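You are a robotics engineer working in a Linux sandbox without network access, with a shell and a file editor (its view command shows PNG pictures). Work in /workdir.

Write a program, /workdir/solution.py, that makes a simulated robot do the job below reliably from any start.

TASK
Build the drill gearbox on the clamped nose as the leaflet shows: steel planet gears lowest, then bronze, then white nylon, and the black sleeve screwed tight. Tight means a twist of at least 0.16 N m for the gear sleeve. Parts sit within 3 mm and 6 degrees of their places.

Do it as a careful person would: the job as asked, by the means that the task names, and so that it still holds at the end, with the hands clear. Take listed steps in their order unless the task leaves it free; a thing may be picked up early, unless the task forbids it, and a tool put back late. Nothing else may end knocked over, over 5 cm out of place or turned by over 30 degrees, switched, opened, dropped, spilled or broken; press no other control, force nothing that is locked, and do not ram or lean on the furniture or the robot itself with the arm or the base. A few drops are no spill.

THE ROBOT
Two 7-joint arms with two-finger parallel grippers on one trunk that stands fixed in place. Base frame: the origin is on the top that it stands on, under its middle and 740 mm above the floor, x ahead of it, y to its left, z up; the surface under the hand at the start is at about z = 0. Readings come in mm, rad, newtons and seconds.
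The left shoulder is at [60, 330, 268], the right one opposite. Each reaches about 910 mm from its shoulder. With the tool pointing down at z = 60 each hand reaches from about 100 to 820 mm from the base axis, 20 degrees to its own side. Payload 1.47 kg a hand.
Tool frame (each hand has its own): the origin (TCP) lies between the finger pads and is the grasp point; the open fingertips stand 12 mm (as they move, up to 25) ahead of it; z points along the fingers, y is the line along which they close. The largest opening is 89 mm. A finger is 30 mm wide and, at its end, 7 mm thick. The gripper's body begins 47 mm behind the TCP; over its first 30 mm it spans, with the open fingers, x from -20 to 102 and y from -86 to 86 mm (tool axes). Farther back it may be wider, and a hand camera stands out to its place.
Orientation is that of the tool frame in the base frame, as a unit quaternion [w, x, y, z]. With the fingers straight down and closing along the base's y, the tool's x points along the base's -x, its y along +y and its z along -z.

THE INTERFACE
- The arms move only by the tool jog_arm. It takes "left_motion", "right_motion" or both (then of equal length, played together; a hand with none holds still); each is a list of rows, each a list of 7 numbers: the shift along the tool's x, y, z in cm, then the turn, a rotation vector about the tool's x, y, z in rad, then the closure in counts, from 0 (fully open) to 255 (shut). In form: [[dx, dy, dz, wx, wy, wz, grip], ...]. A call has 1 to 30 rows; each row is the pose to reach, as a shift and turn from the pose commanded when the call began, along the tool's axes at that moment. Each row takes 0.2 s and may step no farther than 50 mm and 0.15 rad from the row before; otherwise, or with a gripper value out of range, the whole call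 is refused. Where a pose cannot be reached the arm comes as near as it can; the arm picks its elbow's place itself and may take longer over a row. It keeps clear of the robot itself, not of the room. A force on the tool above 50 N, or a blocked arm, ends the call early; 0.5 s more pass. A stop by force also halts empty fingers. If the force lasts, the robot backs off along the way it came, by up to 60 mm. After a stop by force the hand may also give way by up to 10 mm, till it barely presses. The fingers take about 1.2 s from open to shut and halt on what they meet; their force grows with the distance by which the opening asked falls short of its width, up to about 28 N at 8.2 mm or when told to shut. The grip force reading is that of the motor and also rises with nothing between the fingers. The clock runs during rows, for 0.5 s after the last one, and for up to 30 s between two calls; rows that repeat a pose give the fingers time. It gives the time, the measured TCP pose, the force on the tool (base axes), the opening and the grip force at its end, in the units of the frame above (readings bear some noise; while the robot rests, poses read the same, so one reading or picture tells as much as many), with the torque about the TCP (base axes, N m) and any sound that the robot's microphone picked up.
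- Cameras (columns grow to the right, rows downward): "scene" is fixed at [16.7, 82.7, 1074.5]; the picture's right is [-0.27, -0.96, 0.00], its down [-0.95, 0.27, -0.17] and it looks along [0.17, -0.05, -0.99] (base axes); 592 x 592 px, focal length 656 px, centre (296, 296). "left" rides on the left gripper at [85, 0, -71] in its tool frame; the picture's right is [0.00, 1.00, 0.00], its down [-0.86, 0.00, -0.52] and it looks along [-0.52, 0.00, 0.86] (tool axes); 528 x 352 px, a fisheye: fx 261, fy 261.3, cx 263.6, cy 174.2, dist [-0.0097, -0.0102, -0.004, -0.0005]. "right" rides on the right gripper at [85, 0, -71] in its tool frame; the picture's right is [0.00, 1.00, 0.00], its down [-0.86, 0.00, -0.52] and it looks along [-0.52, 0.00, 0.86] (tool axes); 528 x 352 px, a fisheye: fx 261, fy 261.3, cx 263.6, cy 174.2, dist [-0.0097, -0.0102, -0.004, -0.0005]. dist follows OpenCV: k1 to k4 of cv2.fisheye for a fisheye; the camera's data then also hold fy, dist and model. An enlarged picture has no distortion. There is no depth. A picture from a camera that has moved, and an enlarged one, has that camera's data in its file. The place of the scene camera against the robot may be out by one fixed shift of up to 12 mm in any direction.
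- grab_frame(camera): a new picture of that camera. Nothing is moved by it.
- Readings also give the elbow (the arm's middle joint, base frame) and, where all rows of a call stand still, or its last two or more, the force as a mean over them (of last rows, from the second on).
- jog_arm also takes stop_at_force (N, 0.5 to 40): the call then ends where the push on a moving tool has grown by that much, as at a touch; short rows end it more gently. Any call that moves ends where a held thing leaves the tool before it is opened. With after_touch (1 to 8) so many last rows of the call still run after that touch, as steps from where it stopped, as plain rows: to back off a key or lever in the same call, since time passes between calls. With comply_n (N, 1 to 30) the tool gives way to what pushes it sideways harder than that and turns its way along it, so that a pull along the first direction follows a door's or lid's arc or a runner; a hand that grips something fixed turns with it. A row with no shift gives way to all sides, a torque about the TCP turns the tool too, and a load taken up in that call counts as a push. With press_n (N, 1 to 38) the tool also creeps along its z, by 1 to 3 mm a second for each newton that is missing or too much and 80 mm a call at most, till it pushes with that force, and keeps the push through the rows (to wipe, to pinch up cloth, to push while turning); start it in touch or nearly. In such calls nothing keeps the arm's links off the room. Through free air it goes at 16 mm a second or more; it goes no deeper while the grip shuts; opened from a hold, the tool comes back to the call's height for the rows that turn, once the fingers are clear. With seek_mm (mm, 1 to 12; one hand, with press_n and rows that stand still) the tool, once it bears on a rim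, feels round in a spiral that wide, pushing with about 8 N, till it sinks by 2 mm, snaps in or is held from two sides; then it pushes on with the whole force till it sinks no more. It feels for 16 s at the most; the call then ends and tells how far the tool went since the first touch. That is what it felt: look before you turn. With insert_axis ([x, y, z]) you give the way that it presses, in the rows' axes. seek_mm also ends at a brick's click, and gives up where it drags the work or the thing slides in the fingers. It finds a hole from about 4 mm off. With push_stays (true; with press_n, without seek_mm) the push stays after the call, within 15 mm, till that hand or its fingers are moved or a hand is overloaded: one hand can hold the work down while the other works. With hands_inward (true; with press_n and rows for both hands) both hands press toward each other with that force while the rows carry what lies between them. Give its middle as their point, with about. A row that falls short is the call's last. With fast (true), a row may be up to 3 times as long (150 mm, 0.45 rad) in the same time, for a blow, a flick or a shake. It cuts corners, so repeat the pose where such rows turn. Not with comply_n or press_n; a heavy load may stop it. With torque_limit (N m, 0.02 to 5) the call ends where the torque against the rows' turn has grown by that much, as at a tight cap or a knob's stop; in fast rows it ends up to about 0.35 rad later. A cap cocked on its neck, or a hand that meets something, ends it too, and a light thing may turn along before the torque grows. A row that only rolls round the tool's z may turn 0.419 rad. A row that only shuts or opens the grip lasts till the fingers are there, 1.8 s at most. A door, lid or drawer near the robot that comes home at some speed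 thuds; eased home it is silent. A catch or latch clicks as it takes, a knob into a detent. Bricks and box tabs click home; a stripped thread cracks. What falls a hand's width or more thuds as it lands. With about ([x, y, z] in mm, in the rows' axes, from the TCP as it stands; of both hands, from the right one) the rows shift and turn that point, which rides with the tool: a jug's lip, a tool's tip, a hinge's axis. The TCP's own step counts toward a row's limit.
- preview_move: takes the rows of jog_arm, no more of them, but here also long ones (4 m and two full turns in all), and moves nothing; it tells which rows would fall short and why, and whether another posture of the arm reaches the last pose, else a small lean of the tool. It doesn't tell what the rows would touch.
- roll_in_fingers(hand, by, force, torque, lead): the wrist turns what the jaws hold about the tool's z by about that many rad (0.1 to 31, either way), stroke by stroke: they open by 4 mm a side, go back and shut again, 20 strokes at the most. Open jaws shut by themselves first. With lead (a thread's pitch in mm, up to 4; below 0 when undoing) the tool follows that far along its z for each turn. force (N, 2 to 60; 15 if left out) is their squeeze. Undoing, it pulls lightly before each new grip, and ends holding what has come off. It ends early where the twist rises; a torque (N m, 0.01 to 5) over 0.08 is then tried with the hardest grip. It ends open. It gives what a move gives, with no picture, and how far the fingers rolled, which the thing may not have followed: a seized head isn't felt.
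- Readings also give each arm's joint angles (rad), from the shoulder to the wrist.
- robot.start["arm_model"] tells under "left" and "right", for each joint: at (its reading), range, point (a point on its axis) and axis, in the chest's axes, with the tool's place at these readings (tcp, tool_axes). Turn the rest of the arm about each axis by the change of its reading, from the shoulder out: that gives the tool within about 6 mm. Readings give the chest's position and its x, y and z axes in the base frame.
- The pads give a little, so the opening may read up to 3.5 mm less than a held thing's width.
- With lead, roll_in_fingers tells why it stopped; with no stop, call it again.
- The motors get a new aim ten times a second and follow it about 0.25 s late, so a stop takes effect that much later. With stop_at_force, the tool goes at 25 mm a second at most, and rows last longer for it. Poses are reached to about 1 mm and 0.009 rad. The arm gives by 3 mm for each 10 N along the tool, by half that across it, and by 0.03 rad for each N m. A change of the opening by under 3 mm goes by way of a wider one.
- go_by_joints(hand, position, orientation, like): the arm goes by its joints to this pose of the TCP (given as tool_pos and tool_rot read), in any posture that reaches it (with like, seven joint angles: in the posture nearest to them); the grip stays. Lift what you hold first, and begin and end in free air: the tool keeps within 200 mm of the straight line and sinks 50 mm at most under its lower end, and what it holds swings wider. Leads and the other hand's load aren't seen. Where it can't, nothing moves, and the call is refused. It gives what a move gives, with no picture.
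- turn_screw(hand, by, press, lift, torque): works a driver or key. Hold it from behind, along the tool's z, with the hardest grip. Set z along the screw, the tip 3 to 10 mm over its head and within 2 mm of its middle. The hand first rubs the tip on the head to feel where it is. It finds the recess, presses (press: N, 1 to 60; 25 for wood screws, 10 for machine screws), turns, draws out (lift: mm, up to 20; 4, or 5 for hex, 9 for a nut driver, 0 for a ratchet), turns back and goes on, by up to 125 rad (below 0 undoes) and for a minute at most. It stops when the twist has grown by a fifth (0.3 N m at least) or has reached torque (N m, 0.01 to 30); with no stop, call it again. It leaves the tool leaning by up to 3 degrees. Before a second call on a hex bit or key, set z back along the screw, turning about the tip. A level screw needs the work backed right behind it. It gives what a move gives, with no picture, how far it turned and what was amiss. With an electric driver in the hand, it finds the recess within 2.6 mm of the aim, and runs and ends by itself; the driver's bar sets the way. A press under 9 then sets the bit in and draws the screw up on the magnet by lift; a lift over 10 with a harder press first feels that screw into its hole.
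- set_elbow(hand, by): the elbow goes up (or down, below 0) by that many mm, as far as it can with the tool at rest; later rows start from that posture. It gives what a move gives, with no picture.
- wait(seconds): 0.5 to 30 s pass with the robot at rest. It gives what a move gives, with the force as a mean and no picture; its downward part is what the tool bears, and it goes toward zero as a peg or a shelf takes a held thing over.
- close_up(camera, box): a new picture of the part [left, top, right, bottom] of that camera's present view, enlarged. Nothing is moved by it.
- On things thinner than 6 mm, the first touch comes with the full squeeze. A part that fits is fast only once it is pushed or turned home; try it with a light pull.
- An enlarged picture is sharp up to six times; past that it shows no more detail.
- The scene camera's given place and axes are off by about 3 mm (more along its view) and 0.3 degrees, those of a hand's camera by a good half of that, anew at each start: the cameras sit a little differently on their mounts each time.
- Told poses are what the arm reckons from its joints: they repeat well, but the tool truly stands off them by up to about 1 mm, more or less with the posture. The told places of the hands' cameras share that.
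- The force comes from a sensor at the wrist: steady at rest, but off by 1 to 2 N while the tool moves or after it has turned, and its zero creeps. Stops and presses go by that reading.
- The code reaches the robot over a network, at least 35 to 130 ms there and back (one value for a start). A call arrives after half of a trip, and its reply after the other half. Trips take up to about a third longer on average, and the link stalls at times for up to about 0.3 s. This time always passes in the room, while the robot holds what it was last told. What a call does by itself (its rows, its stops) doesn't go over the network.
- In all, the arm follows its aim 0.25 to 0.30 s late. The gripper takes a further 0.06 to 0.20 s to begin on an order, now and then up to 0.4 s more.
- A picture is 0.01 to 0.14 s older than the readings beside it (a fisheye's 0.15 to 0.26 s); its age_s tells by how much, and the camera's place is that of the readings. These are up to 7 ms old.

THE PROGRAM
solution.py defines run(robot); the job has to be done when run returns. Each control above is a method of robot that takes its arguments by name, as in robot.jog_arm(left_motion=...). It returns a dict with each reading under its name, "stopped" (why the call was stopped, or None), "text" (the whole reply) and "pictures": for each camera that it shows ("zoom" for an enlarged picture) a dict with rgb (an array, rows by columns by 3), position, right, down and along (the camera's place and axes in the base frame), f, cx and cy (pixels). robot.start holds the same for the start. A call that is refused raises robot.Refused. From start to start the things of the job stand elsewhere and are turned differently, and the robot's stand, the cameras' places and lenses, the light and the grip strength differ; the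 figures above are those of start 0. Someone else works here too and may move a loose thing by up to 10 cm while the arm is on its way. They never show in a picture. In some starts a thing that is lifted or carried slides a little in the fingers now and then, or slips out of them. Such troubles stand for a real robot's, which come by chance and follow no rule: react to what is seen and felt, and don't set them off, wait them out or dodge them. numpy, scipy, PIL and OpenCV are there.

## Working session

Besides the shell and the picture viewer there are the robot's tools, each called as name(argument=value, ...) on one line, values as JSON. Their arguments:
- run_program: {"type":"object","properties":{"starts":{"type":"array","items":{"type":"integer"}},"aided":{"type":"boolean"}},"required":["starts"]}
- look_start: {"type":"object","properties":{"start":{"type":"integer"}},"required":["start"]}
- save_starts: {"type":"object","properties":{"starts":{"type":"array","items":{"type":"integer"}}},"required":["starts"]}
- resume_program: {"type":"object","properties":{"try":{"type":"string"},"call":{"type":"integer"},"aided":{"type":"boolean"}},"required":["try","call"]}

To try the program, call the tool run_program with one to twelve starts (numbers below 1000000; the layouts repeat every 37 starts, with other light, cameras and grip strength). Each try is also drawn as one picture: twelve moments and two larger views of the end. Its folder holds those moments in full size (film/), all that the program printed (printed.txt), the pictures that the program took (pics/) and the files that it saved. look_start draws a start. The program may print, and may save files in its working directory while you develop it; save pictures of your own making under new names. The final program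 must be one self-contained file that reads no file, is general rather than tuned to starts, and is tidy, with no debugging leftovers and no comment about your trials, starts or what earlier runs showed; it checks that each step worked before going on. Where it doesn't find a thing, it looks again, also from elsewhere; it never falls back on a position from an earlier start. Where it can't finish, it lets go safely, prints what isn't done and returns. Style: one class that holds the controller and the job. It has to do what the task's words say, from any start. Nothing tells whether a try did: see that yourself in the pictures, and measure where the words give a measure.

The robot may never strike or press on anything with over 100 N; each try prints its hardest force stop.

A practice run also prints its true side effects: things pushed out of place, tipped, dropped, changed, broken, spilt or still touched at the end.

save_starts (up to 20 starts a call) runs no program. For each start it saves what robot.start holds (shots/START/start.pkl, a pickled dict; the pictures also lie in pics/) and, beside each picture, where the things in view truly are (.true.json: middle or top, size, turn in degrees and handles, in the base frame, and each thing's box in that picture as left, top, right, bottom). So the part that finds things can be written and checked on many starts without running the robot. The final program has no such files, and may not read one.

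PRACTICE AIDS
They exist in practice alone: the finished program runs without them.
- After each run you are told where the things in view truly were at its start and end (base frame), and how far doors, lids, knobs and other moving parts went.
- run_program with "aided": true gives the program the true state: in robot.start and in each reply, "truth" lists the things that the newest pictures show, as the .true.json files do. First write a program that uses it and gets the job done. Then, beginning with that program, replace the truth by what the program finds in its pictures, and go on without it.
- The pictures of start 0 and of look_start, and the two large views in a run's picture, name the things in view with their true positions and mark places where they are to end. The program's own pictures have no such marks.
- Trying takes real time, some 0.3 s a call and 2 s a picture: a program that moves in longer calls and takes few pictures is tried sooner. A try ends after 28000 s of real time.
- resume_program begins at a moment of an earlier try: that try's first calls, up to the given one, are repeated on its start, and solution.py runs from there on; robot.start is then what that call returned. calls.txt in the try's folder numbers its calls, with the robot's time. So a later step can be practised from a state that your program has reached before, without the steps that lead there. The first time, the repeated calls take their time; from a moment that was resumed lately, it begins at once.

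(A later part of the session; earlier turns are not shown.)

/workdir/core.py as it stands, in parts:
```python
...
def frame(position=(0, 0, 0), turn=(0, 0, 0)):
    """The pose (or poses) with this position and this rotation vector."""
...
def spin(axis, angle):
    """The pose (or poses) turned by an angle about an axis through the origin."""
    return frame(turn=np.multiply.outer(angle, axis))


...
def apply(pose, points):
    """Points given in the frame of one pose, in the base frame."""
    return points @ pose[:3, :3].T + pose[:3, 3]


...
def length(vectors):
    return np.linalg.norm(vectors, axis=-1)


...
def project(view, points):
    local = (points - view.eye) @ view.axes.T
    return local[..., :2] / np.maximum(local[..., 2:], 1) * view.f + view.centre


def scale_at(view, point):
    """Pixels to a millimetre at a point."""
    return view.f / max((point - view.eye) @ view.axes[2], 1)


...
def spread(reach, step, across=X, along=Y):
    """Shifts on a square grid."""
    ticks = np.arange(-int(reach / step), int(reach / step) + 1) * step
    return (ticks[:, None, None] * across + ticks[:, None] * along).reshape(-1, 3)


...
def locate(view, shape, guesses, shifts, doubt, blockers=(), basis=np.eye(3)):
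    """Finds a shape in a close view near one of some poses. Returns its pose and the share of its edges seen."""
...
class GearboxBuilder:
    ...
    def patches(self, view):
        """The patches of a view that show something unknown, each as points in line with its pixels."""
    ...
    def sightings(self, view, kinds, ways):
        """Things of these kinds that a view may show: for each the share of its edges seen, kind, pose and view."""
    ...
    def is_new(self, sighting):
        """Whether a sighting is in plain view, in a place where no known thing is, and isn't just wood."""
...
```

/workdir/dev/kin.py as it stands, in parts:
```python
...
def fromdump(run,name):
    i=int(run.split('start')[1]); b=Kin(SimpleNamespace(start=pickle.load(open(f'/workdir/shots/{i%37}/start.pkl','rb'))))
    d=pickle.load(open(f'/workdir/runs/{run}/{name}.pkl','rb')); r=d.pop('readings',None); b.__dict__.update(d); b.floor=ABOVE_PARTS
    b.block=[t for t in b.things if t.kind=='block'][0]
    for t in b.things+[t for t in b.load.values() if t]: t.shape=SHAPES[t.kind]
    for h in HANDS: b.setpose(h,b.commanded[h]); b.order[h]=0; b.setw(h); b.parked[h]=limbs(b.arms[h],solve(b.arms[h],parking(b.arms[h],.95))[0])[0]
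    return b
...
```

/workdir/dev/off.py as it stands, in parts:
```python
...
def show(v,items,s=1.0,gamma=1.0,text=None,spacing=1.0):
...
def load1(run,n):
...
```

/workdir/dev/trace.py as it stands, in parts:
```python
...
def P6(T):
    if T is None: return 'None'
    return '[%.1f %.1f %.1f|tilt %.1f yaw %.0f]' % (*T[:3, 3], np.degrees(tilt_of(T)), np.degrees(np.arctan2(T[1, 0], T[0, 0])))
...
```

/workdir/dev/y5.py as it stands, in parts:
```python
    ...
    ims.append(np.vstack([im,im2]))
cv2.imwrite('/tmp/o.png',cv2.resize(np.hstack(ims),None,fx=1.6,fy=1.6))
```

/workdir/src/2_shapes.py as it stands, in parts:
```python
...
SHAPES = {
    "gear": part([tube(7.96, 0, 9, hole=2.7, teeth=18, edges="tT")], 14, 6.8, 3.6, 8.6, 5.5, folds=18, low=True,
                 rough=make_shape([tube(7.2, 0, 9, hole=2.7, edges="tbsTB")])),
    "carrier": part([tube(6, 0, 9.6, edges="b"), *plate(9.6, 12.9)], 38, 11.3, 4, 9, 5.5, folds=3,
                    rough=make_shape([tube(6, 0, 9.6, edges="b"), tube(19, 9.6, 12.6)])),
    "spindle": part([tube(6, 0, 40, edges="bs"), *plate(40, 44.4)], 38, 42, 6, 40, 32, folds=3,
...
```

```bash
cd /workdir && grep -n -v '^  #' runs/053_start97/log.txt | cut -c1-200 | sed -n 1,70p; sed -n '/^STEP/,/SETBACK/p' runs/053_start97/log.txt | cut -c1-220 | head -50
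```

```text
1:WALL 12:07:38
64:FOUND block [277.3 -177.2 0.0|tilt 0.0 yaw 4] 0.43
65:FOUND sleeve [387.9 68.2 0.2|tilt 0.3 yaw 0] 0.95 0.85 75
66:FOUND washer [276.7 -176.3 26.5|tilt 0.4 yaw 0] 1.00 0.85 60
67:FOUND ring [196.0 269.7 0.0|tilt 0.1 yaw -3] 0.92 0.85 86
68:FOUND spindle [125.2 -246.3 0.3|tilt 2.8 yaw 110] 0.88 0.85 57
69:FOUND gear [189.9 137.0 0.1|tilt 0.7 yaw 12] 0.93 0.85 80
70:FOUND gear [77.2 -35.7 0.0|tilt 0.1 yaw 5] 0.92 0.85 72
71:FOUND gear [249.6 69.8 0.1|tilt 0.5 yaw 4] 0.92 0.85 80
72:FOUND gear [264.3 133.4 0.0|tilt 0.1 yaw -1] 0.91 0.85 80
73:FOUND gear [407.0 -2.4 0.0|tilt 0.1 yaw 4] 0.91 0.85 75
74:FOUND gear [152.8 116.6 0.0|tilt 0.3 yaw 13] 0.89 0.85 80
75:FOUND gear [107.8 -90.9 0.0|tilt 0.1 yaw 2] 0.88 0.85 72
76:FOUND gear [177.4 182.2 0.1|tilt 0.4 yaw 13] 0.86 0.85 80
77:FOUND motor [142.1 -168.2 25.6|tilt 95.6 yaw 9] 0.96 0.77 63
78:FOUND carrier [326.1 -52.6 0.2|tilt 1.9 yaw 69] 0.85 0.77 69
79:FOUND carrier [378.6 -133.7 1.7|tilt 19.1 yaw 100] 0.80 0.77 69
80:FOUND gear [81.2 114.1 0.1|tilt 0.8 yaw 4] 0.82 0.77 80
81:MISSING [] total 228 mount [-0.08  0.01  0.47] [ 1.86  0.42 -2.34] offset [0.07 0.62 0.  ]
82:DUMP s00 86
83:STEP ('spindle', None) 
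84:plan spindle [125.2 -246.3 0.3|tilt 2.8 yaw 110] 4.2s ('left', 'cost 1.12', '[137.5 -242.4 57.7|tilt 14.9 yaw 31]', 47.0)
86:SETBACK there is no free way for the hand
87:plan spindle [125.2 -246.3 0.3|tilt 2.8 yaw 110] 1.6s ('left', 'cost 1.15', '[138.8 -245.5 57.6|tilt 15.6 yaw 16]', 47.0)
92:refit spindle [125.2 -246.3 0.3|tilt 2.8 yaw 110] -> [135.4 -241.5 0.3|tilt 0.0 yaw 120] 0.11
93:SETBACK the spindle isn't where it was
106:MISSING ['spindle'] total 283 mount [-0.08  0.01  0.47] [ 1.86  0.42 -2.34] offset [0.07 0.62 0.  ]
141:CONFIRM spindle [320.2 -77.2 0.7|tilt 7.4 yaw 79] 0.54 151
146:CONFIRM spindle [155.8 -193.3 5.1|tilt 69.7 yaw -29] 0.53 142
149:MISSING ['spindle'] total 352 mount [-0.08  0.01  0.47] [ 1.86  0.42 -2.34] offset [0.07 0.62 0.  ]
150:SETBACK no spindle is to be found
159:CONFIRM spindle [144.3 -222.7 54.6|tilt 173.6 yaw 73] 0.57 173
162:CONFIRM spindle [388.3 -129.2 0.3|tilt 2.8 yaw 96] 0.52 176
165:MISSING ['spindle'] total 370 mount [-0.08  0.01  0.47] [ 1.86  0.42 -2.34] offset [0.07 0.62 0.  ]
199:CONFIRM spindle [299.1 -67.5 0.4|tilt 4.1 yaw 59] 0.50 225
202:MISSING ['spindle'] total 432 mount [-0.08  0.01  0.47] [ 1.86  0.42 -2.34] offset [0.07 0.62 0.  ]
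203:SETBACK no spindle is to be found
213:MISSING ['spindle'] total 449 mount [-0.08  0.01  0.47] [ 1.86  0.42 -2.34] offset [0.07 0.62 0.  ]
246:MISSING ['spindle'] total 509 mount [-0.08  0.01  0.47] [ 1.86  0.42 -2.34] offset [0.07 0.62 0.  ]
247:SETBACK no spindle is to be found
257:CONFIRM spindle [149.3 -191.0 5.5|tilt 71.3 yaw -26] 0.52 302
260:MISSING ['spindle'] total 533 mount [-0.08  0.01  0.47] [ 1.86  0.42 -2.34] offset [0.07 0.62 0.  ]
292:CONFIRM spindle [389.8 -131.8 0.4|tilt 4.2 yaw 84] 0.51 346
295:MISSING ['spindle'] total 604 mount [-0.08  0.01  0.47] [ 1.86  0.42 -2.34] offset [0.07 0.62 0.  ]
296:SETBACK no spindle is to be found
305:MISSING ['spindle'] total 616 mount [-0.08  0.01  0.47] [ 1.86  0.42 -2.34] offset [0.07 0.62 0.  ]
337:CONFIRM spindle [411.5 47.6 0.3|tilt 2.8 yaw 66] 0.63 408
340:CONFIRM spindle [327.9 -60.4 54.0|tilt 176.0 yaw 169] 0.51 405
343:CONFIRM spindle [296.0 -203.5 12.2|tilt 2.6 yaw 47] 0.50 399
346:MISSING ['spindle'] total 682 mount [-0.08  0.01  0.47] [ 1.86  0.42 -2.34] offset [0.07 0.62 0.  ]
347:SETBACK no spindle is to be found
358:MISSING ['spindle'] total 700 mount [-0.08  0.01  0.47] [ 1.86  0.42 -2.34] offset [0.07 0.62 0.  ]
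391:CONFIRM spindle [142.5 -224.9 53.6|tilt 178.5 yaw 131] 0.59 471
394:MISSING ['spindle'] total 765 mount [-0.08  0.01  0.47] [ 1.86  0.42 -2.34] offset [0.07 0.62 0.  ]
395:SETBACK no spindle is to be found
404:MISSING ['spindle'] total 780 mount [-0.08  0.01  0.47] [ 1.86  0.42 -2.34] offset [0.07 0.62 0.  ]
437:MISSING ['spindle'] total 849 mount [-0.08  0.01  0.47] [ 1.86  0.42 -2.34] offset [0.07 0.62 0.  ]
438:SETBACK no spindle is to be found
445:CONFIRM spindle [155.1 -192.4 5.4|tilt 70.6 yaw -72] 0.51 546
448:MISSING ['spindle'] total 871 mount [-0.08  0.01  0.47] [ 1.86  0.42 -2.34] offset [0.07 0.62 0.  ]
480:CONFIRM spindle [339.2 -50.4 0.2|tilt 2.2 yaw 61] 0.66 590
483:CONFIRM spindle [386.6 -121.9 0.2|tilt 1.6 yaw 88] 0.62 590
486:MISSING ['spindle'] total 941 mount [-0.08  0.01  0.47] [ 1.86  0.42 -2.34] offset [0.07 0.62 0.  ]
487:SETBACK no spindle is to be found
496:CONFIRM spindle [179.2 -222.9 5.9|tilt 72.2 yaw -100] 0.51 611
499:MISSING ['spindle'] total 959 mount [-0.08  0.01  0.47] [ 1.86  0.42 -2.34] offset [0.07 0.62 0.  ]
531:CONFIRM spindle [413.9 58.3 0.2|tilt 2.4 yaw 98] 0.58 658
534:MISSING ['spindle'] total 1020 mount [-0.08  0.01  0.47] [ 1.86  0.42 -2.34] offset [0.07 0.62 0.  ]
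535:SETBACK no spindle is to be found
544:MISSING ['spindle'] total 1035 mount [-0.08  0.01  0.47] [ 1.86  0.42 -2.34] offset [0.07 0.62 0.  ]
STEP ('spindle', None) 
plan spindle [125.2 -246.3 0.3|tilt 2.8 yaw 110] 4.2s ('left', 'cost 1.12', '[137.5 -242.4 57.7|tilt 14.9 yaw 31]', 47.0)
  #87 prev l n23 11.4s [241.1 353.9 338.5|tilt 10.3 yaw 60] F [3.1, 2.2, -6.5] Tz 0.0 w 88.8 0.1 q3 0.15 q6 1.81 ['left hand would fall short: row 22, 23 (row 22: the arm would meet the other arm; short by 4.0 mm and 0.0
SETBACK there is no free way for the hand
```

```bash
cd /workdir && cat src/4_vision.py src/2_shapes.py
```

```text
# ---------------------------------------------------------------- seeing

CAMERA = frame((85, 0, -71)) @ spin(Y, -0.5421) @ spin(Z, np.pi / 2)
BODY_MARGIN = 8
WAY_MARGIN = 14


def make_view(picture, tool, correction, width):
    """A picture with its camera's data, the tool's pose and the fingers' opening."""
    axes = np.array([picture["right"], picture["down"], picture["along"]])
    return SimpleNamespace(rgb=np.float32(picture["rgb"]), eye=picture["position"] + correction, axes=axes,
                           f=picture["f"], centre=np.array([picture["cx"], picture["cy"]]) - 0.5,
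                           tool=tool, hand=gripper(round(width)), fields={})


def project(view, points):
    local = (points - view.eye) @ view.axes.T
    return local[..., :2] / np.maximum(local[..., 2:], 1) * view.f + view.centre


def scale_at(view, point):
    """Pixels to a millimetre at a point."""
    return view.f / max((point - view.eye) @ view.axes[2], 1)


def in_picture(view, pixels, border=2):
    return ((pixels > border) & (pixels < np.array(view.rgb.shape[1::-1]) - 1 - border)).all(-1)


def pick_pixels(image, pixels):
    """An image's values at pixels; beyond it, those at its border."""
    columns, rows = (np.clip(pixels[..., k] + 0.5, 0, image.shape[1 - k] - 1).astype(np.int32) for k in (0, 1))
    return image[rows, columns]


def edge_field(view, blur):
    """For each pixel, the edge's direction (its doubled angle, as a complex number), long where it is distinct."""
    blur = 1.4 ** max(round(np.log(blur) / np.log(1.4)), -1)
    if blur not in view.fields:
        tone = cv2.GaussianBlur(np.log(view.rgb + 20), (0, 0), blur)
        across, down = (cv2.Sobel(tone, cv2.CV_32F, 1 - k, k, scale=np.hypot(blur, 1) / 8) for k in (0, 1))
        xx, yy, xy = ((a * b).sum(-1) for a, b in ((across, across), (down, down), (across, down)))
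        field = (xx - yy + 2j * xy) / (xx + yy + 0.06 ** 2)
        view.fields[blur] = np.pad(field[1:-1, 1:-1], 1).astype(np.complex64)
    return view.fields[blur]


def busy_at(view, points):
    """Whether a view has sharp edges about each of some points."""
    scale = scale_at(view, points.reshape(-1, 3).mean(0))
    edges = np.float32(np.abs(edge_field(view, 0.8 * scale)) > 0.6)
    return pick_pixels(cv2.blur(edges, (round(4.5 * scale),) * 2), project(view, points)) > 0.25


def rim_points(shape, spacing):
    """Points on the shape's top and bottom edges, with the edges' directions."""
    if spacing not in shape.traced:
        lines = [np.hstack(trace(rim + Z * level, spacing)) for solid in shape.solids
                 for mark, level in (("t", solid.top), ("b", solid.bottom)) for rim, marks in zip(solid.rims, (mark, mark.upper()))
                 if marks in solid.edges]
        for solid in (solid for solid in shape.solids if "r" in solid.edges):
            lines += [np.hstack([solid.rims[0] + Z * level, np.tile(Z, (len(solid.rims[0]), 1))])
                      for level in np.linspace(solid.bottom, solid.top, 5)[1:-1]]
        shape.traced[spacing] = np.vstack([np.zeros((0, 6)), *lines])
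    return shape.traced[spacing]


def outline(view, shape, pose, spacing, blockers=()):
    """The points of a shape's edges that a view shows, and each edge's normal in the picture."""
    eye = apply(inverse(pose), view.eye)
    lines = [rim_points(shape, spacing)]
    for solid in shape.solids:
        if "s" in solid.edges:
            rays = (solid.rims[0] - eye) @ [1, 1j, 0]
            bearings = np.angle(rays / rays.mean())
            count = int((solid.top - solid.bottom) / spacing) + 1
            levels = solid.bottom + (np.arange(count) + 0.5) * (solid.top - solid.bottom) / count
            if np.ptp(bearings) < 2:
                lines += [np.column_stack([np.tile(solid.rims[0][k, :2], (count, 1)), levels, np.tile(Z, (count, 1))])
                          for k in (bearings.argmin(), bearings.argmax())]
    lines = np.vstack(lines)
    points, directions = apply(pose, lines[:, :3]), lines[:, 3:] @ pose[:3, :3].T
    pixels = project(view, points)
    tangents = project(view, points + 0.1 * directions) - pixels
    seen = ~hidden(shape, pose, points, view.eye, 0.15) & (length(tangents) > 0.025 * scale_at(view, pose[:3, 3]))
    for other, place in blockers:
        seen[seen] = ~hidden(other, place, points[seen], view.eye, 0.15)
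    return points[seen], unit(tangents[seen]) @ [[0, -1], [1, 0]]


def scan(view, shape, pose, shifts, grain, blockers=()):
    """How well a shape's edges match a view, for each shift of its pose; grain is the misfit borne, in mm."""
    points, normals = outline(view, shape, pose, max(round(shape.size / 7, 1), 0.8), blockers)
    field = edge_field(view, grain * scale_at(view, pose[:3, 3]))
    local = np.float32((points - view.eye) @ view.axes.T) + np.float32(shifts @ view.axes.T)[:, None]
    pixels = local[..., :2] / local[..., 2:] * np.float32(view.f) + np.float32(view.centre)
    return (pick_pixels(field, pixels) @ np.complex64((normals @ [1, -1j]) ** 2)).real / max(len(points), 20)


def edge_offsets(view, points, normals, reach):
    """How far along its normal the picture's edge lies from each point (mm), how that changes as the
    point moves, how distinct the edge is, and toward which side it gets darker."""
    local = (points - view.eye) @ view.axes.T
    scale = view.f / local[:, 2]
    span = max(reach * scale.mean(), 1.5)
    blur = max(0.6, round(span / 6))
    if ("smooth", blur) not in view.fields:
        view.fields["smooth", blur] = cv2.GaussianBlur(view.rgb, (0, 0), blur)
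    step = span / 8
    offsets = np.arange(-10, 11) * step
    pixels = project(view, points)
    grid = np.float32(pixels[:, None] + normals[:, None] * offsets[:, None])
    lead = np.float32(normals[:, None] * max(step, 0.7))
    ahead, behind = (cv2.remap(view.fields["smooth", blur], grid + sign * lead, None, cv2.INTER_LINEAR) for sign in (1, -1))
    contrast = length(ahead - behind) / np.sqrt(length(ahead + behind) + 60)
    agreement = (pick_pixels(edge_field(view, blur), grid) * (normals @ [1, -1j])[:, None] ** 2).real
    before, here, after = contrast[:, :-2], contrast[:, 1:-1], contrast[:, 2:]
    merit = (here > before) * (here >= after) * np.maximum(agreement[:, 1:-1], 0) * np.sqrt(here) / (1 + (offsets[1:-1] / span) ** 2)
    best = (np.arange(len(points)), merit.argmax(1))
    peak = 0.5 * (before - after)[best] / np.minimum((before - 2 * here + after)[best], -1e-6)
    distinct = (merit[best] > 0) * np.maximum(agreement[:, 1:-1][best], 0) * in_picture(view, pixels, span + 2)
    slopes = np.column_stack([normals, -(normals * local[:, :2]).sum(1) / local[:, 2]]) @ view.axes
    darker = ((behind - ahead).sum(-1) / (behind + ahead + 1).sum(-1))[:, 1:-1][best]
    return (offsets[1:-1][best[1]] + np.clip(peak, -1, 1) * step) / scale, slopes, distinct, np.tanh(6 * darker) / scale


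def refine(views, shape, pose, doubt, reaches, blockers=(), basis=np.eye(3), expected=None):
    """Fits a shape's pose to the edges in views. Returns it with the share of its edges that are there.

    doubt is how far it may be from the expected pose: three shifts and three turns, along the axes of
    basis. Bright faces bleed a little into dark ones; by how much is fitted along with the pose.
    """
    expected = pose if expected is None else expected
    axes = block_diag(basis, basis, 1)
    stiffness = axes @ np.diag(1 / np.square([*doubt, 0.3])) @ axes.T
    support = 0.0
    for reach in reaches:
        middle, rows = apply(pose, shape.middle), []
        for view in views:
            points, normals = outline(view, shape, pose, max(round(shape.size / 25, 1), 0.3), [*blockers, (view.hand, view.tool)])
            if len(points):
                offsets, slopes, distinct, darker = edge_offsets(view, points, normals, reach)
                rows.append(np.column_stack([slopes, np.cross(points - middle, slopes), darker, offsets, distinct]))
        if not rows:
            return pose, 0.0
        slopes, offsets, distinct = np.hsplit(np.vstack(rows), [7, 8])
        noise = max(reach / 4, 0.6 / scale_at(views[0], middle))
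        gone = np.array([*(middle - apply(expected, shape.middle)), *leaning(expected, pose), 0])
        step = np.zeros((7, 1))
        for widen in (4, 2, 1, 1):
            weights = distinct / (1 + ((offsets - slopes @ step) / (noise * widen)) ** 2)
            pull = slopes.T * weights.T * 60 / max(len(slopes), 60) / noise ** 2
            step = np.linalg.solve(pull @ slopes + stiffness, pull @ offsets - stiffness @ gone[:, None])
        pose = moved(pose, step[:3, 0], step[3:6, 0], middle)
        support = float((np.minimum(2 * distinct, 1) * (np.abs(offsets - slopes @ step) < 2 * noise)).sum() / max(len(slopes), 60))
    return pose, support


def spread(reach, step, across=X, along=Y):
    """Shifts on a square grid."""
    ticks = np.arange(-int(reach / step), int(reach / step) + 1) * step
    return (ticks[:, None, None] * across + ticks[:, None] * along).reshape(-1, 3)


def best_match(view, shape, poses, shifts, grain, blockers=()):
    """The best of some poses at the best of some shifts, with its score."""
    scores = np.array([scan(view, shape, pose, shifts, grain, blockers) for pose in poses])
    which, where = np.unravel_index(scores.argmax(), scores.shape)
    return moved(poses[which], shifts[where]), float(scores.max())


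def looks(shape, pose):
    """The shape by which a part in a pose is made out, and the simpler one by which it is first looked for."""
    if shape is SHAPES["gear"] and abs(pose[2, 2]) < 0.4:
        shape = GEAR_ON_EDGE
    elif shape is SHAPES["carrier"] and pose[2, 2] < -0.7:
        shape = CARRIER_ON_PINS
    return shape, shape.rough or shape


def locate(view, shape, guesses, shifts, doubt, blockers=(), basis=np.eye(3)):
    """Finds a shape in a close view near one of some poses. Returns its pose and the share of its edges seen."""
    cover = [*blockers, (view.hand, view.tool)]
    shape, rough = looks(shape, guesses[0])
    pose, _ = best_match(view, rough, guesses, shifts, 0.7, cover)
    reaches = (2, 1.2, 0.7, 0.4, 0.3)
    if shape is GEAR_ON_EDGE:
        swung = [moved(pose, [0, 0, 0], Z * swing, apply(pose, shape.middle)) for swing in np.arange(-0.3, 0.31, 0.06)]
        pose, _ = best_match(view, rough, swung, spread(1.5, 0.5), 0.4, cover)
    if shape.folds > 2:
        toothed = shape.folds > 3
        count, grain = (6, 0.25) if toothed else (20, 0.6)
        turned = pose @ spin(Z, compass(count) / shape.folds)
        pose, _ = best_match(view, shape, turned, spread(5 * grain, grain, *view.axes[:2]), grain, cover)
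        reaches = (0.5, 0.4, 0.3, 0.2) if toothed else reaches
    return refine([view], shape, pose, doubt, reaches, blockers, basis, guesses[0])


# ---------------------------------------------------------------- maps of the bench

CELL = 4
BENCH = np.stack(np.meshgrid(np.arange(-160.0, 720, CELL), np.arange(-720.0, 720, CELL), 0, indexing="ij"), -1)[:, :, 0]


def cover(wanted, reach, least):
    """The middles of patches of the bench that take in its wanted cells, but for those with fewer than least."""
    wanted, spots, side = wanted.copy(), [], 2 * round(reach / CELL) + 1

    def around(cell):
        return np.abs(BENCH - cell).max(-1) < side * CELL / 2

    while wanted.any():
        counts = cv2.boxFilter(np.float32(wanted), -1, (side, side), normalize=False, borderType=cv2.BORDER_CONSTANT)
        first = around(BENCH[wanted][BENCH[wanted][:, 1].argmin()])
        patch = wanted & around(BENCH[first][counts[first].argmax()])
        cells = BENCH[patch]
        if len(cells) >= least:
            spots.append(cells[length(cells - (cells.min(0) + cells.max(0)) / 2).argmin()])
        wanted &= ~patch
    return spots


def wooden(rgb):
    red, green, blue = np.moveaxis(rgb, -1, 0)
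    return (red > 1.12 * green) & (red < 1.6 * green) & (green > 1.22 * blue)


def pad(mask, reach):
    """A mask grown by so many cells (or shrunk, below 0)."""
    return ndimage.distance_transform_edt(~mask) <= reach if reach > 0 else ndimage.distance_transform_edt(mask) > -reach


def hull_of_largest(mask):
    labels = ndimage.label(mask)[0]
    largest = labels == np.bincount(labels[mask], minlength=1).argmax()
    corners = cv2.convexHull(np.argwhere(largest)[:, ::-1].astype(np.int32))
    return cv2.fillConvexPoly(np.zeros(mask.shape, np.uint8), corners, 1) > 0


def rectangles(votes, xs, ys, margins, turn):
    """Poses at which a rectangle with these limits holds votes above 0, and its margins along x and y hold
    votes below 0, with a score up to 1. It is turned by no more than turn. The best come first."""
    ticks = np.arange(-240.0, 241, CELL)
    grid = np.stack(np.meshgrid(ticks, ticks, 0, indexing="ij"), -1)[:, :, 0]
    angles, scores = np.arange(-turn, turn, 0.025), []
    for angle in angles:
        x, y = np.moveaxis(apply(spin(Z, -angle), grid)[..., :2], -1, 0)
        inside = (x > xs[0]) & (x < xs[1]) & (y > ys[0]) & (y < ys[1])
        beside = ~inside & (x > xs[0] - margins[0]) & (x < xs[1] + margins[1]) & (y > ys[0] - margins[2]) & (y < ys[1] + margins[2])
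        scores.append(cv2.filter2D(votes, -1, np.float32(inside / inside.sum() - beside / beside.sum()) / 2, borderType=cv2.BORDER_CONSTANT))
    best, which = np.max(scores, 0), np.argmax(scores, 0)
    peaks = np.argwhere((best == ndimage.maximum_filter(best, round(1.6 * np.ptp(ys) / CELL))) & (best > 0))
    found = [(float(best[i, j]), frame(BENCH[i, j], Z * angles[which[i, j]])) for i, j in peaks]
    return sorted(found, key=lambda pair: -pair[0])


@lru_cache(maxsize=None)
def rests(kind):
    """The ways in which a kind of thing may rest on the bench, with its middle over the origin."""
    shape, ways = SHAPES[kind], []
    for tilt, count in RESTS.get(kind, [(0, 1)]):
        poses = spin(Z, compass(count)) @ spin(Y, tilt) @ frame(-shape.middle)
        ways.append(frame(-Z * lowest(poses[0], shape.skin)) @ poses)
    return ways


def along_rays(view, points, level):
    """The points at a level that a view shows in line with these."""
    rays = points - view.eye
    return view.eye + rays * ((level - view.eye[2]) / rays[..., 2])[..., None]


# ---------------------------------------------------------------- shapes

def tube(radius, bottom, top, hole=0.0, at=(0, 0), edges="tbs", teeth=0):
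    """An upright cylinder. Its edges that show: t(op), b(ottom), s(ides), r(ibs), and T and B of its hole."""
    wall = rim = on_circle(radius, compass(48))
    if teeth:
        angle = (compass(teeth)[:, None] + 2 * np.pi / teeth * np.array([-0.372, -0.155, 0.155, 0.372])).ravel()
        wall, rim = on_circle(radius - 0.8, angle), on_circle(radius - np.tile([1.6, 0, 0, 1.6], teeth), angle)
    rims = [rim, on_circle(hole, compass(48))] if hole else [rim]
    return SimpleNamespace(row=[*at[:2], (bottom + top) / 2, radius, radius, (top - bottom) / 2, radius, hole or -1e3],
                           wall=wall + [*at[:2], 0], rims=[rim + [*at[:2], 0] for rim in rims], bottom=bottom, top=top, edges=edges)


def brick(xs, ys, zs, edges="tbs"):
    """A box between these limits."""
    limits = np.sort([xs, ys, zs], axis=1)
    rim = np.array([[xs[i], ys[j], 0.0] for i, j in ((0, 0), (1, 0), (1, 1), (0, 1))])
    return SimpleNamespace(row=[*limits.mean(1), *np.ptp(limits, axis=1) / 2, 1e3, -1e3],
                           wall=rim, rims=[rim], bottom=limits[2, 0], top=limits[2, 1], edges=edges)


def trace(rim, spacing):
    """Evenly spaced points along a closed polygon, and its direction at each."""
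    sides = np.roll(rim, -1, 0) - rim
    ends = np.cumsum(length(sides))
    count = max(6, int(ends[-1] / spacing))
    along = (np.arange(count) + 0.5) * ends[-1] / count
    side = np.searchsorted(ends, along)
    direction = unit(sides)[side]
    return rim[side] + sides[side] - direction * (ends[side] - along)[:, None], direction


def skin(solids, spacing):
    """Points on the walls of solids."""
    points = []
    for solid in solids:
        rim = trace(solid.wall, spacing)[0]
        rim = np.vstack([rim, solid.wall]) if len(solid.wall) == 4 else rim
        levels = np.linspace(solid.bottom, solid.top, int((solid.top - solid.bottom) / spacing) + 2)
        points += [rim + Z * level for level in levels]
    return np.vstack(points)


def make_shape(solids, folds=0, rough=None, low=False, **facts):
    """A shape that looks the same so many times in a turn (0: it is round); rough is its look from afar.
    Parts may stand on one that is low."""
    points = skin(solids, 6)
    middle = Z * (points[:, 2].min() + points[:, 2].max()) / 2
    return SimpleNamespace(solids=solids, rows=np.array([solid.row for solid in solids]), skin=points,
                           folds=folds, rough=rough, low=low, traced={}, middle=middle, size=length(points - middle).max(), **facts)


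def distance(shape, pose, points):
    """How far points are from a shape at least; below 0 inside it."""
    rows = shape.rows
    local = apply(inverse(pose), points)[..., None, :] - rows[:, :3]
    beyond = np.abs(local) - rows[:, 3:6]
    box = length(np.maximum(beyond, 0)) + np.minimum(beyond.max(-1), 0)
    radial = length(local[..., :2])
    return np.maximum(box, np.maximum(radial - rows[:, 6], rows[:, 7] - radial)).min(-1)


def hidden(shape, pose, points, eye, slack):
    """Which points the shape, shrunk by slack, hides from an eye; the eye's own housing doesn't count."""
    rows, into = shape.rows, inverse(pose)
    start = apply(into, points)
    ray = (apply(into, eye) - start)[:, None] + 1e-9
    start = start[:, None] - rows[:, :3]
    half = np.maximum(rows[:, 3:6] - slack, 0.01) * np.sign(ray)
    enter = np.maximum(((-half - start) / ray).max(-1), 0)
    leave = np.minimum(((half - start) / ray).min(-1), 1 - 40 / length(ray))
    start, ray = start[..., :2], ray[..., :2]
    nearest = np.clip(-(start * ray).sum(-1) / (ray * ray).sum(-1), enter, leave)
    closest, first, last = (length(start + ray * t[..., None]) for t in (nearest, enter, leave))
    walled = (closest < rows[:, 6] - slack) & (np.maximum(first, last) > rows[:, 7] + slack)
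    return ((enter < leave) & walled).any(-1)


def plate(bottom, top):
    """A planet carrier's plate with its three pins."""
    solids = [tube(19.17, bottom, top - 0.65), tube(18.25, top - 0.65, top, edges="")]
    for place in PINS:
        solids += [tube(2.5, top, top + 7.5, at=place, edges="ts"), tube(1.2, top + 7.5, top + 8.95, at=place, edges="t")]
    return solids


def plate_top(shape):
    """The level on which the gears of a spindle or a carrier lie."""
    return shape.solids[2].top


def upended(shape, pose):
    """The pose in which a shape fills the same place the other way up."""
    return pose @ frame(2 * shape.middle, X * np.pi)


def part(solids, width, hold, bite, entry, enough, dip=0.0, **facts):
    """A part, upright on its underside. The fingers close on it to width, at the level hold, with their
    tips bite beyond that, and dip more unless they touch down first. It meets its mate entry above
    its seat, and may be let go enough above it."""
    return make_shape(solids, width=width, hold=hold, bite=bite, entry=entry, enough=enough, dip=dip, **facts)


POST = -80 * X
PINS = on_circle(13.27, compass(3))
SHAPES = {
    "gear": part([tube(7.96, 0, 9, hole=2.7, teeth=18, edges="tT")], 14, 6.8, 3.6, 8.6, 5.5, folds=18, low=True,
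                 rough=make_shape([tube(7.2, 0, 9, hole=2.7, edges="tbsTB")])),
    "carrier": part([tube(6, 0, 9.6, edges="b"), *plate(9.6, 12.9)], 38, 11.3, 4, 9, 5.5, folds=3,
                    rough=make_shape([tube(6, 0, 9.6, edges="b"), tube(19, 9.6, 12.6)])),
    "spindle": part([tube(6, 0, 40, edges="bs"), *plate(40, 44.4)], 38, 42, 6, 40, 32, folds=3,
                    rough=make_shape([tube(6, 0, 40, edges="bs"), tube(19, 40, 44.1)])),
    "ring": part([tube(24.65, 0, 41.2, hole=20.5, edges="bsB"), tube(24.6, 41.2, 43, hole=22.95, edges="tT")], 49, 33, 10, 40, 3),
    "washer": part([tube(22, 0, 1.2, hole=8, edges="tT")], 44, 0.6, -2, 2, 7.5, dip=5.4),
    "motor": part([tube(6, 0, 10, edges=""), tube(24.6, 10, 13, edges="bs"), tube(23.5, 13, 14, edges="t"),
                   tube(18.75, 14, 28, edges="bs"), tube(19, 28, 56.2), tube(18.75, 56.2, 69.8, edges="ts"),
                   tube(16.65, 69.8, 71.6, edges="t"), tube(6.6, 71.6, 74.3, edges="t"),
                   tube(14, 71.6, 76, hole=12, edges="")], 38, 50, 11, 10, 2),
    "sleeve": part([tube(28.8, 0, 55, hole=25, edges="bsB"), tube(28.5, 55, 57.8, hole=19.4, edges="tT")], 57.5, 54, 4, 118, 12),
    "nose": make_shape([tube(23.9, 59.8, 62, hole=8.28, edges="tT"), tube(24.9, 51.4, 59.8, hole=6.17, edges="T"),
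                        tube(28.35, 46, 51.4), tube(24.2, 13, 36, edges="s"), tube(17, 0, 46, edges="")]),
    "clamp": make_shape([brick((-34, 34), (-34, 34), (0, 12.5)), brick((-12, 12), (-58, 58), (0, 3.5), edges="t"),
                         *(tube(4.8, 3.5, 7, at=(0, y), edges="t") for y in (-46, 46)), tube(24, 12.5, 36, edges=""),
                         brick((-30, -24), (-6, 6), (20, 33), edges=""), tube(25, 36, 62, edges="")], folds=2, low=True),
    "block": make_shape([brick((-109, 109), (-109, 29), (0, 12)), tube(13, 12, 25.3, edges=""),
                         tube(6, 25.3, 29.5, edges=""), tube(13, 12, 55, hole=7, at=POST, edges="tsT"),
                         tube(13, 12, 24, hole=7, at=(-80, -80), edges="tT"), tube(13, 12, 24, hole=7, at=(0, -80), edges="tT"),
                         tube(16, 12, 24.5, hole=7.3, at=(80, -40), edges="tT")], folds=1, low=True),
    "tray": make_shape([brick((-90, 90), (-55, 55), (0, 28))]),
    "leaflet": make_shape([brick((-3, 200), (-216, 216), (0, 330))]),
}
WASHER_HOLE = make_shape([tube(22, 0, 1.2, hole=8, edges="T")], entry=2)
END_MARKS = {"ring": make_shape([tube(24.65, 0, 41.2, hole=20.5, edges="t"), tube(24.6, 41.2, 43, hole=22.95, edges="T")]),
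             "sleeve": make_shape([tube(28.8, 0, 55, hole=25, edges="B"), tube(28.5, 55, 57.8, hole=19.4, edges="T")])}
GEAR_ON_EDGE = make_shape([tube(7.96, 0, 9, hole=2.7, teeth=18, edges="tbrTB")], folds=18, rough=make_shape(
    [tube(7.4, 0, 9, hole=2.7, edges="tbs"), *(tube(0.2, 1, 8, at=at, edges="s") for at in on_circle(7.5, compass(12)))]))
CARRIER_ON_PINS = make_shape([tube(4.4, 0, 0.6, edges="b"), tube(6.6, 0.6, 9, teeth=15, edges="b"), tube(19.17, 9.6, 12.25)],
                             folds=15, rough=make_shape([tube(5.8, 0, 9.6, edges="b"), tube(19, 9.6, 12.6)]))
TRUNK = make_shape([tube(53, 0, 45, edges=""), brick((-36, 36), (-36, 36), (45, 90)), brick((-110, 73), (-27, 27), (82, 108)),
                    tube(38, 82, 112, at=(-75, 0))])
FAR_SIDE = 650
POLE = np.linspace([-5, 0, 100], [-135, 0, 700], 30)
ARM_FOOT = make_shape([tube(63.5, 0, 9), tube(50, 9, 330), brick((-100, -40), (-30, 30), (0, 60))])
ARM_HULL = make_shape([tube(66, 0, 155, at=(18, 0)), tube(69.5, 0, 155, at=(-30, 0)), tube(56, 155, 330)])


def fingertip(width):
    """How far the fingertips stand ahead of the TCP at an opening."""
    return np.interp(width, [13, 25, 38, 44, 57, 68.8, 88.8], [25.4, 25.2, 24.3, 23.7, 21.7, 19, 12.3])


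def closure(width):
    """The gripper's order for an opening."""
    return float(np.interp(width, [-0.8, 8.1, 18.9, 36.6, 54, 72.2, 88.8], [255, 230, 200, 150, 100, 50, 0]))


@lru_cache(maxsize=None)
def gripper(width):
    """The hand with its camera in the tool frame, at an opening in whole mm."""
    tip, pad = fingertip(width), width / 2
    knuckle = np.interp(width, [16, 38, 57, 89], [59, 68, 76, 86])
    fingers, body = [], []
    for side in (-1, 1):
        fingers += [brick((-15, 15), (side * pad, side * (pad + thick)), (tip - back - 12, tip - back))
                    for back, thick in ((0, 8.5), (12, 11), (24, 14))]
        body += [brick((-14, 14), (side * pad, side * (pad + 20)), (-50, tip - 36)),
                 brick((-8, 8), (side * pad, side * (pad + 18 + knuckle) / 2), (-60, tip - 48)),
                 brick((-8, 8), (side * 45, side * knuckle), (-80, tip - 58))]
    body += [brick((-24, 24), (-52, 52), (-80, -47)), brick((-32, 32), (-52, 52), (-120, -80)),
             brick((-38, 38), (-50, 50), (-160, -120)), tube(42, -250, -160),
             brick((-46, -32), (-22, 22), (-120, -77)), brick((72, 103), (-15, 15), (-101, -62)),
             brick((36, 80), (-7, 7), (-126, -88))]
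    shape = make_shape(fingers + body)
    shape.skin = np.vstack([skin(fingers, 4), skin(body, 12)])
    shape.corners = skin(fingers + body, 100)
    shape.coarse = np.vstack([skin(fingers, 13), skin(body, 30)])
    return shape
```

```bash
cd /workdir && cat > dev/z1.py <<'EOF'
from kin import *
run='053_start97'
b=fromdump(run,'s00')
sp=[t for t in b.things if t.kind=='spindle'][0]; b.things.remove(sp)
ims=[]
for n in (614,305,164,179,480,465,148,358):
    v=load1(run,n)
    S=b.sightings(v,['spindle'],9)
    S=[s for s in S if length(apply(s.pose,SHAPES['spindle'].middle)[:2]-[149,-221])<40]
    print(n,[(P6(s.pose),round(s.support,2),b.is_new(s)) for s in S])
    g=frame([149,-221,53.35])@spin(X,np.pi)
    p,s=locate(v,SHAPES['spindle'],[g],spread(6,.7),[3,3,3,.06,.06,.3])
    print('   direct',P6(p),s, [ (len(q), q.mean(0).round()) for q in b.patches(v)])
    px=project(v,apply(p,SHAPES['spindle'].middle)); sc=scale_at(v,p[:3,3]); k=400/(80*sc)
    im=show(v,[(SHAPES['spindle'],p)],s=k,gamma=.7,spacing=1.2)
    ims.append(cv2.getRectSubPix(im,(400,400),tuple(px*k)))
cv2.imwrite('/tmp/o.png',np.vstack([np.hstack(ims[i:i+4]) for i in range(0,len(ims),4)]))
EOF
./py z1.py
```

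```text
614 []
   direct [140.40 -223.98 53.56|tilt 175.3 yaw -13.4] 0.33403595385713974 [(2427, array([ 160., -236.,   20.]))]
305 [('[156.45 -222.96 -2.77|tilt 4.0 yaw 17.6]', 0.39, np.True_)]
   direct [150.53 -217.83 54.18|tilt 176.3 yaw -87.5] 0.22519987677630163 [(2078, array([ 145., -221.,   20.]))]
164 []
   direct [152.09 -224.14 49.91|tilt 178.0 yaw -54.9] 0.2534431515454681 [(1744, array([ 150., -223.,   20.])), (16, array([ 217., -201.,   20.]))]
179 [('[151.88 -220.77 -3.79|tilt 4.8 yaw 22.2]', 0.38, np.True_)]
   direct [144.75 -221.40 59.37|tilt 175.3 yaw -113.7] 0.38989322705222684 [(1915, array([ 141., -237.,   20.])), (29, array([ 172., -330.,   20.]))]
480 []
   direct [142.57 -221.19 57.92|tilt 174.3 yaw -12.3] 0.3264780291449742 [(347, array([ 104., -277.,   20.])), (1846, array([ 169., -235.,   20.]))]
465 [('[127.78 -248.57 4.84|tilt 71.4 yaw 103.8]', 0.47, False), ('[144.83 -222.39 52.34|tilt 177.3 yaw 118.1]', 0.54, np.True_)]
   direct [145.40 -222.07 52.24|tilt 176.8 yaw -17.4] 0.5442164206955504 [(1944, array([ 177., -198.,   20.])), (146, array([ 265., -197.,   20.])), (26, array([ 267., -250.,   20.])), (67, array([ 300., -147.,   20.]))]
148 [('[155.83 -192.96 0.94|tilt 70.6 yaw -26.7]', 0.48, np.True_)]
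   direct [149.06 -222.96 52.88|tilt 176.8 yaw -129.4] 0.25756539771953896 [(126, array([ 88., -53.,  20.])), (182, array([ 111., -104.,   20.])), (2468, array([ 181., -201.,   20.])), (986, array([221., -67.,  20.])), (106, array([303., -70.,  20.]))]
358 []
   direct [144.00 -225.70 55.01|tilt 177.0 yaw -103.5] 0.3890027859320922 [(79, array([  99., -277.,   20.])), (3839, array([ 197., -256.,   20.])), (32, array([ 254., -187.,   20.])), (116, array([ 345., -214.,   20.]))]
```

View /tmp/o.png

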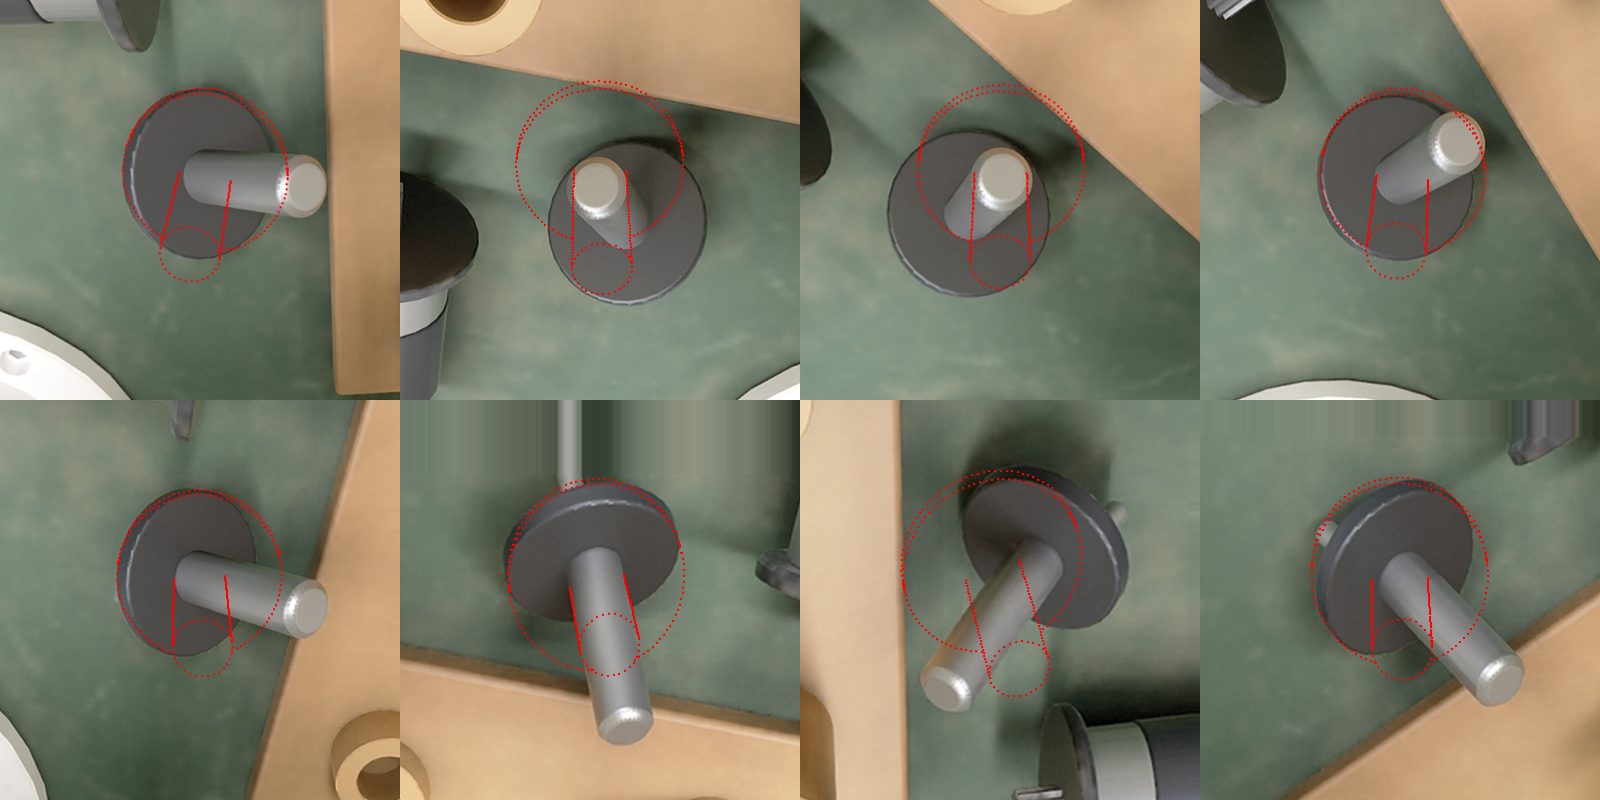

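```bash
cd /workdir && grep -n -v '^  #' runs/053_start94/log.txt | cut -c1-170 | grep -v -e '^[0-9]*:took' -e DUMP -e 'MISSING \[.gear.\]' | sed -n '20,200p' | awk '/bronze/{f=1} f' | head -80
```

```text
232:STEP ('gear', 'bronze') 
233:plan gear [129.8 -280.5 0.0|tilt 0.4 yaw 3] 0.7s None
234:plan gear [229.9 188.9 0.0|tilt 0.2 yaw 14] 0.4s ('right', 'cost 0.43', '[229.9 188.8 28.6|tilt 0.2 yaw 45]', 23.0)
243:refit gear [229.9 188.9 0.0|tilt 0.2 yaw 14] -> [229.0 188.5 0.0|tilt 0.0 yaw 14] 0.97
244:plan gear [229.0 188.5 0.0|tilt 0.0 yaw 14] 0.5s ('right', 'cost 0.10', '[229.0 188.6 28.6|tilt 0.0 yaw 45]', 23.0)
251:held gear [-0.0 -0.2 28.3|tilt 179.6 yaw 32] 0.85
252:sight carrier [220.1 -119.5 67.1|tilt 0.1 yaw 1] 0.81
255:insert gear release 2.5 height 2.37 [-0.0 -0.2 28.3|tilt 179.6 yaw 32]
259:sight carrier [220.1 -119.2 67.0|tilt 0.1 yaw 1] 0.85
260:VERIFY gear [213.6 -130.7 79.9|tilt 0.4 yaw 7] seat [213.6 -130.8 79.9|tilt 0.0 yaw 0] off 0.07 0.93
263:STEP ('gear', 'bronze') 
264:plan gear [129.8 -280.5 0.0|tilt 0.4 yaw 3] 0.6s None
265:plan gear [94.2 -14.5 0.0|tilt 0.2 yaw 12] 1.2s ('right', 'cost 1.39', '[93.9 -14.5 29.4|tilt 14.9 yaw 0]', 23.0)
270:refit gear [94.2 -14.5 0.0|tilt 0.2 yaw 12] -> [93.8 -14.6 0.0|tilt 0.1 yaw 12] 0.96
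271:plan gear [93.8 -14.6 0.0|tilt 0.1 yaw 12] 1.3s ('right', 'cost 1.28', '[93.7 -14.6 29.4|tilt 15.0 yaw -0]', 23.0)
278:held gear [5.3 -0.9 28.3|tilt 165.1 yaw -13] 0.86
279:sight carrier [220.6 -119.0 67.0|tilt 0.1 yaw 1] 0.77
282:insert gear release 2.5 height 2.39 [5.3 -0.9 28.3|tilt 165.1 yaw -13]
286:sight carrier [221.0 -119.9 67.0|tilt 0.1 yaw 0] 0.74
287:VERIFY gear [214.3 -108.4 79.9|tilt 0.1 yaw 4] seat [214.3 -108.5 79.9|tilt 0.0 yaw 0] off 0.09 0.95
290:STEP ('gear', 'bronze') 
291:plan gear [129.8 -280.5 0.0|tilt 0.4 yaw 3] 0.5s None
292:plan gear [129.8 -280.5 0.0|tilt 0.4 yaw 3] 0.5s None
293:plan gear [129.8 -280.5 0.0|tilt 0.4 yaw 3] 0.5s None
294:nip [129.8 -280.5 0.0|tilt 0.4 yaw 3] 11.3s None
311:CONFIRM gear [129.7 -280.1 0.0|tilt 0.2 yaw 3] 0.70 261
314:FOUND gear [129.9 -279.7 0.0|tilt 0.1 yaw 3] 0.93 0.77 264
315:MISSING [] total 549 mount [0.76 0.53 0.43] [ 1.99  0.26 -2.99] offset [-0.49 -0.32  0.  ]
320:SETBACK the gear can't be reached
321:plan gear [129.9 -279.7 0.0|tilt 0.1 yaw 3] 0.9s None
322:plan gear [129.9 -279.7 0.0|tilt 0.1 yaw 3] 0.8s None
323:plan gear [129.9 -279.7 0.0|tilt 0.1 yaw 3] 0.5s None
324:nip [129.9 -279.7 0.0|tilt 0.1 yaw 3] 12.1s ('left', 'cost 3.78', '[139.9 -269.7 28.7|tilt 17.2 yaw 45]', 23.0)
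330:refit gear [129.9 -279.7 0.0|tilt 0.1 yaw 3] -> [137.6 -272.7 0.2|tilt 0.0 yaw 15] 0.09
331:SETBACK the gear isn't where it was
347:CONFIRM gear [216.6 -261.1 18.8|tilt 90.3 yaw -46] 0.61 289
388:SETBACK no gear is to be found
441:SETBACK no gear is to be found
491:SETBACK no gear is to be found
542:SETBACK no gear is to be found
554:CONFIRM gear [217.0 -256.5 18.9|tilt 86.1 yaw -87] 0.74 568
591:SETBACK no gear is to be found
640:SETBACK no gear is to be found
687:CONFIRM gear [222.8 -170.1 10.2|tilt 90.1 yaw 90] 0.56 745
691:SETBACK no gear is to be found
738:SETBACK no gear is to be found
750:CONFIRM gear [217.6 -254.2 18.7|tilt 85.3 yaw -93] 0.62 830
788:SETBACK no gear is to be found
834:SETBACK no gear is to be found
```

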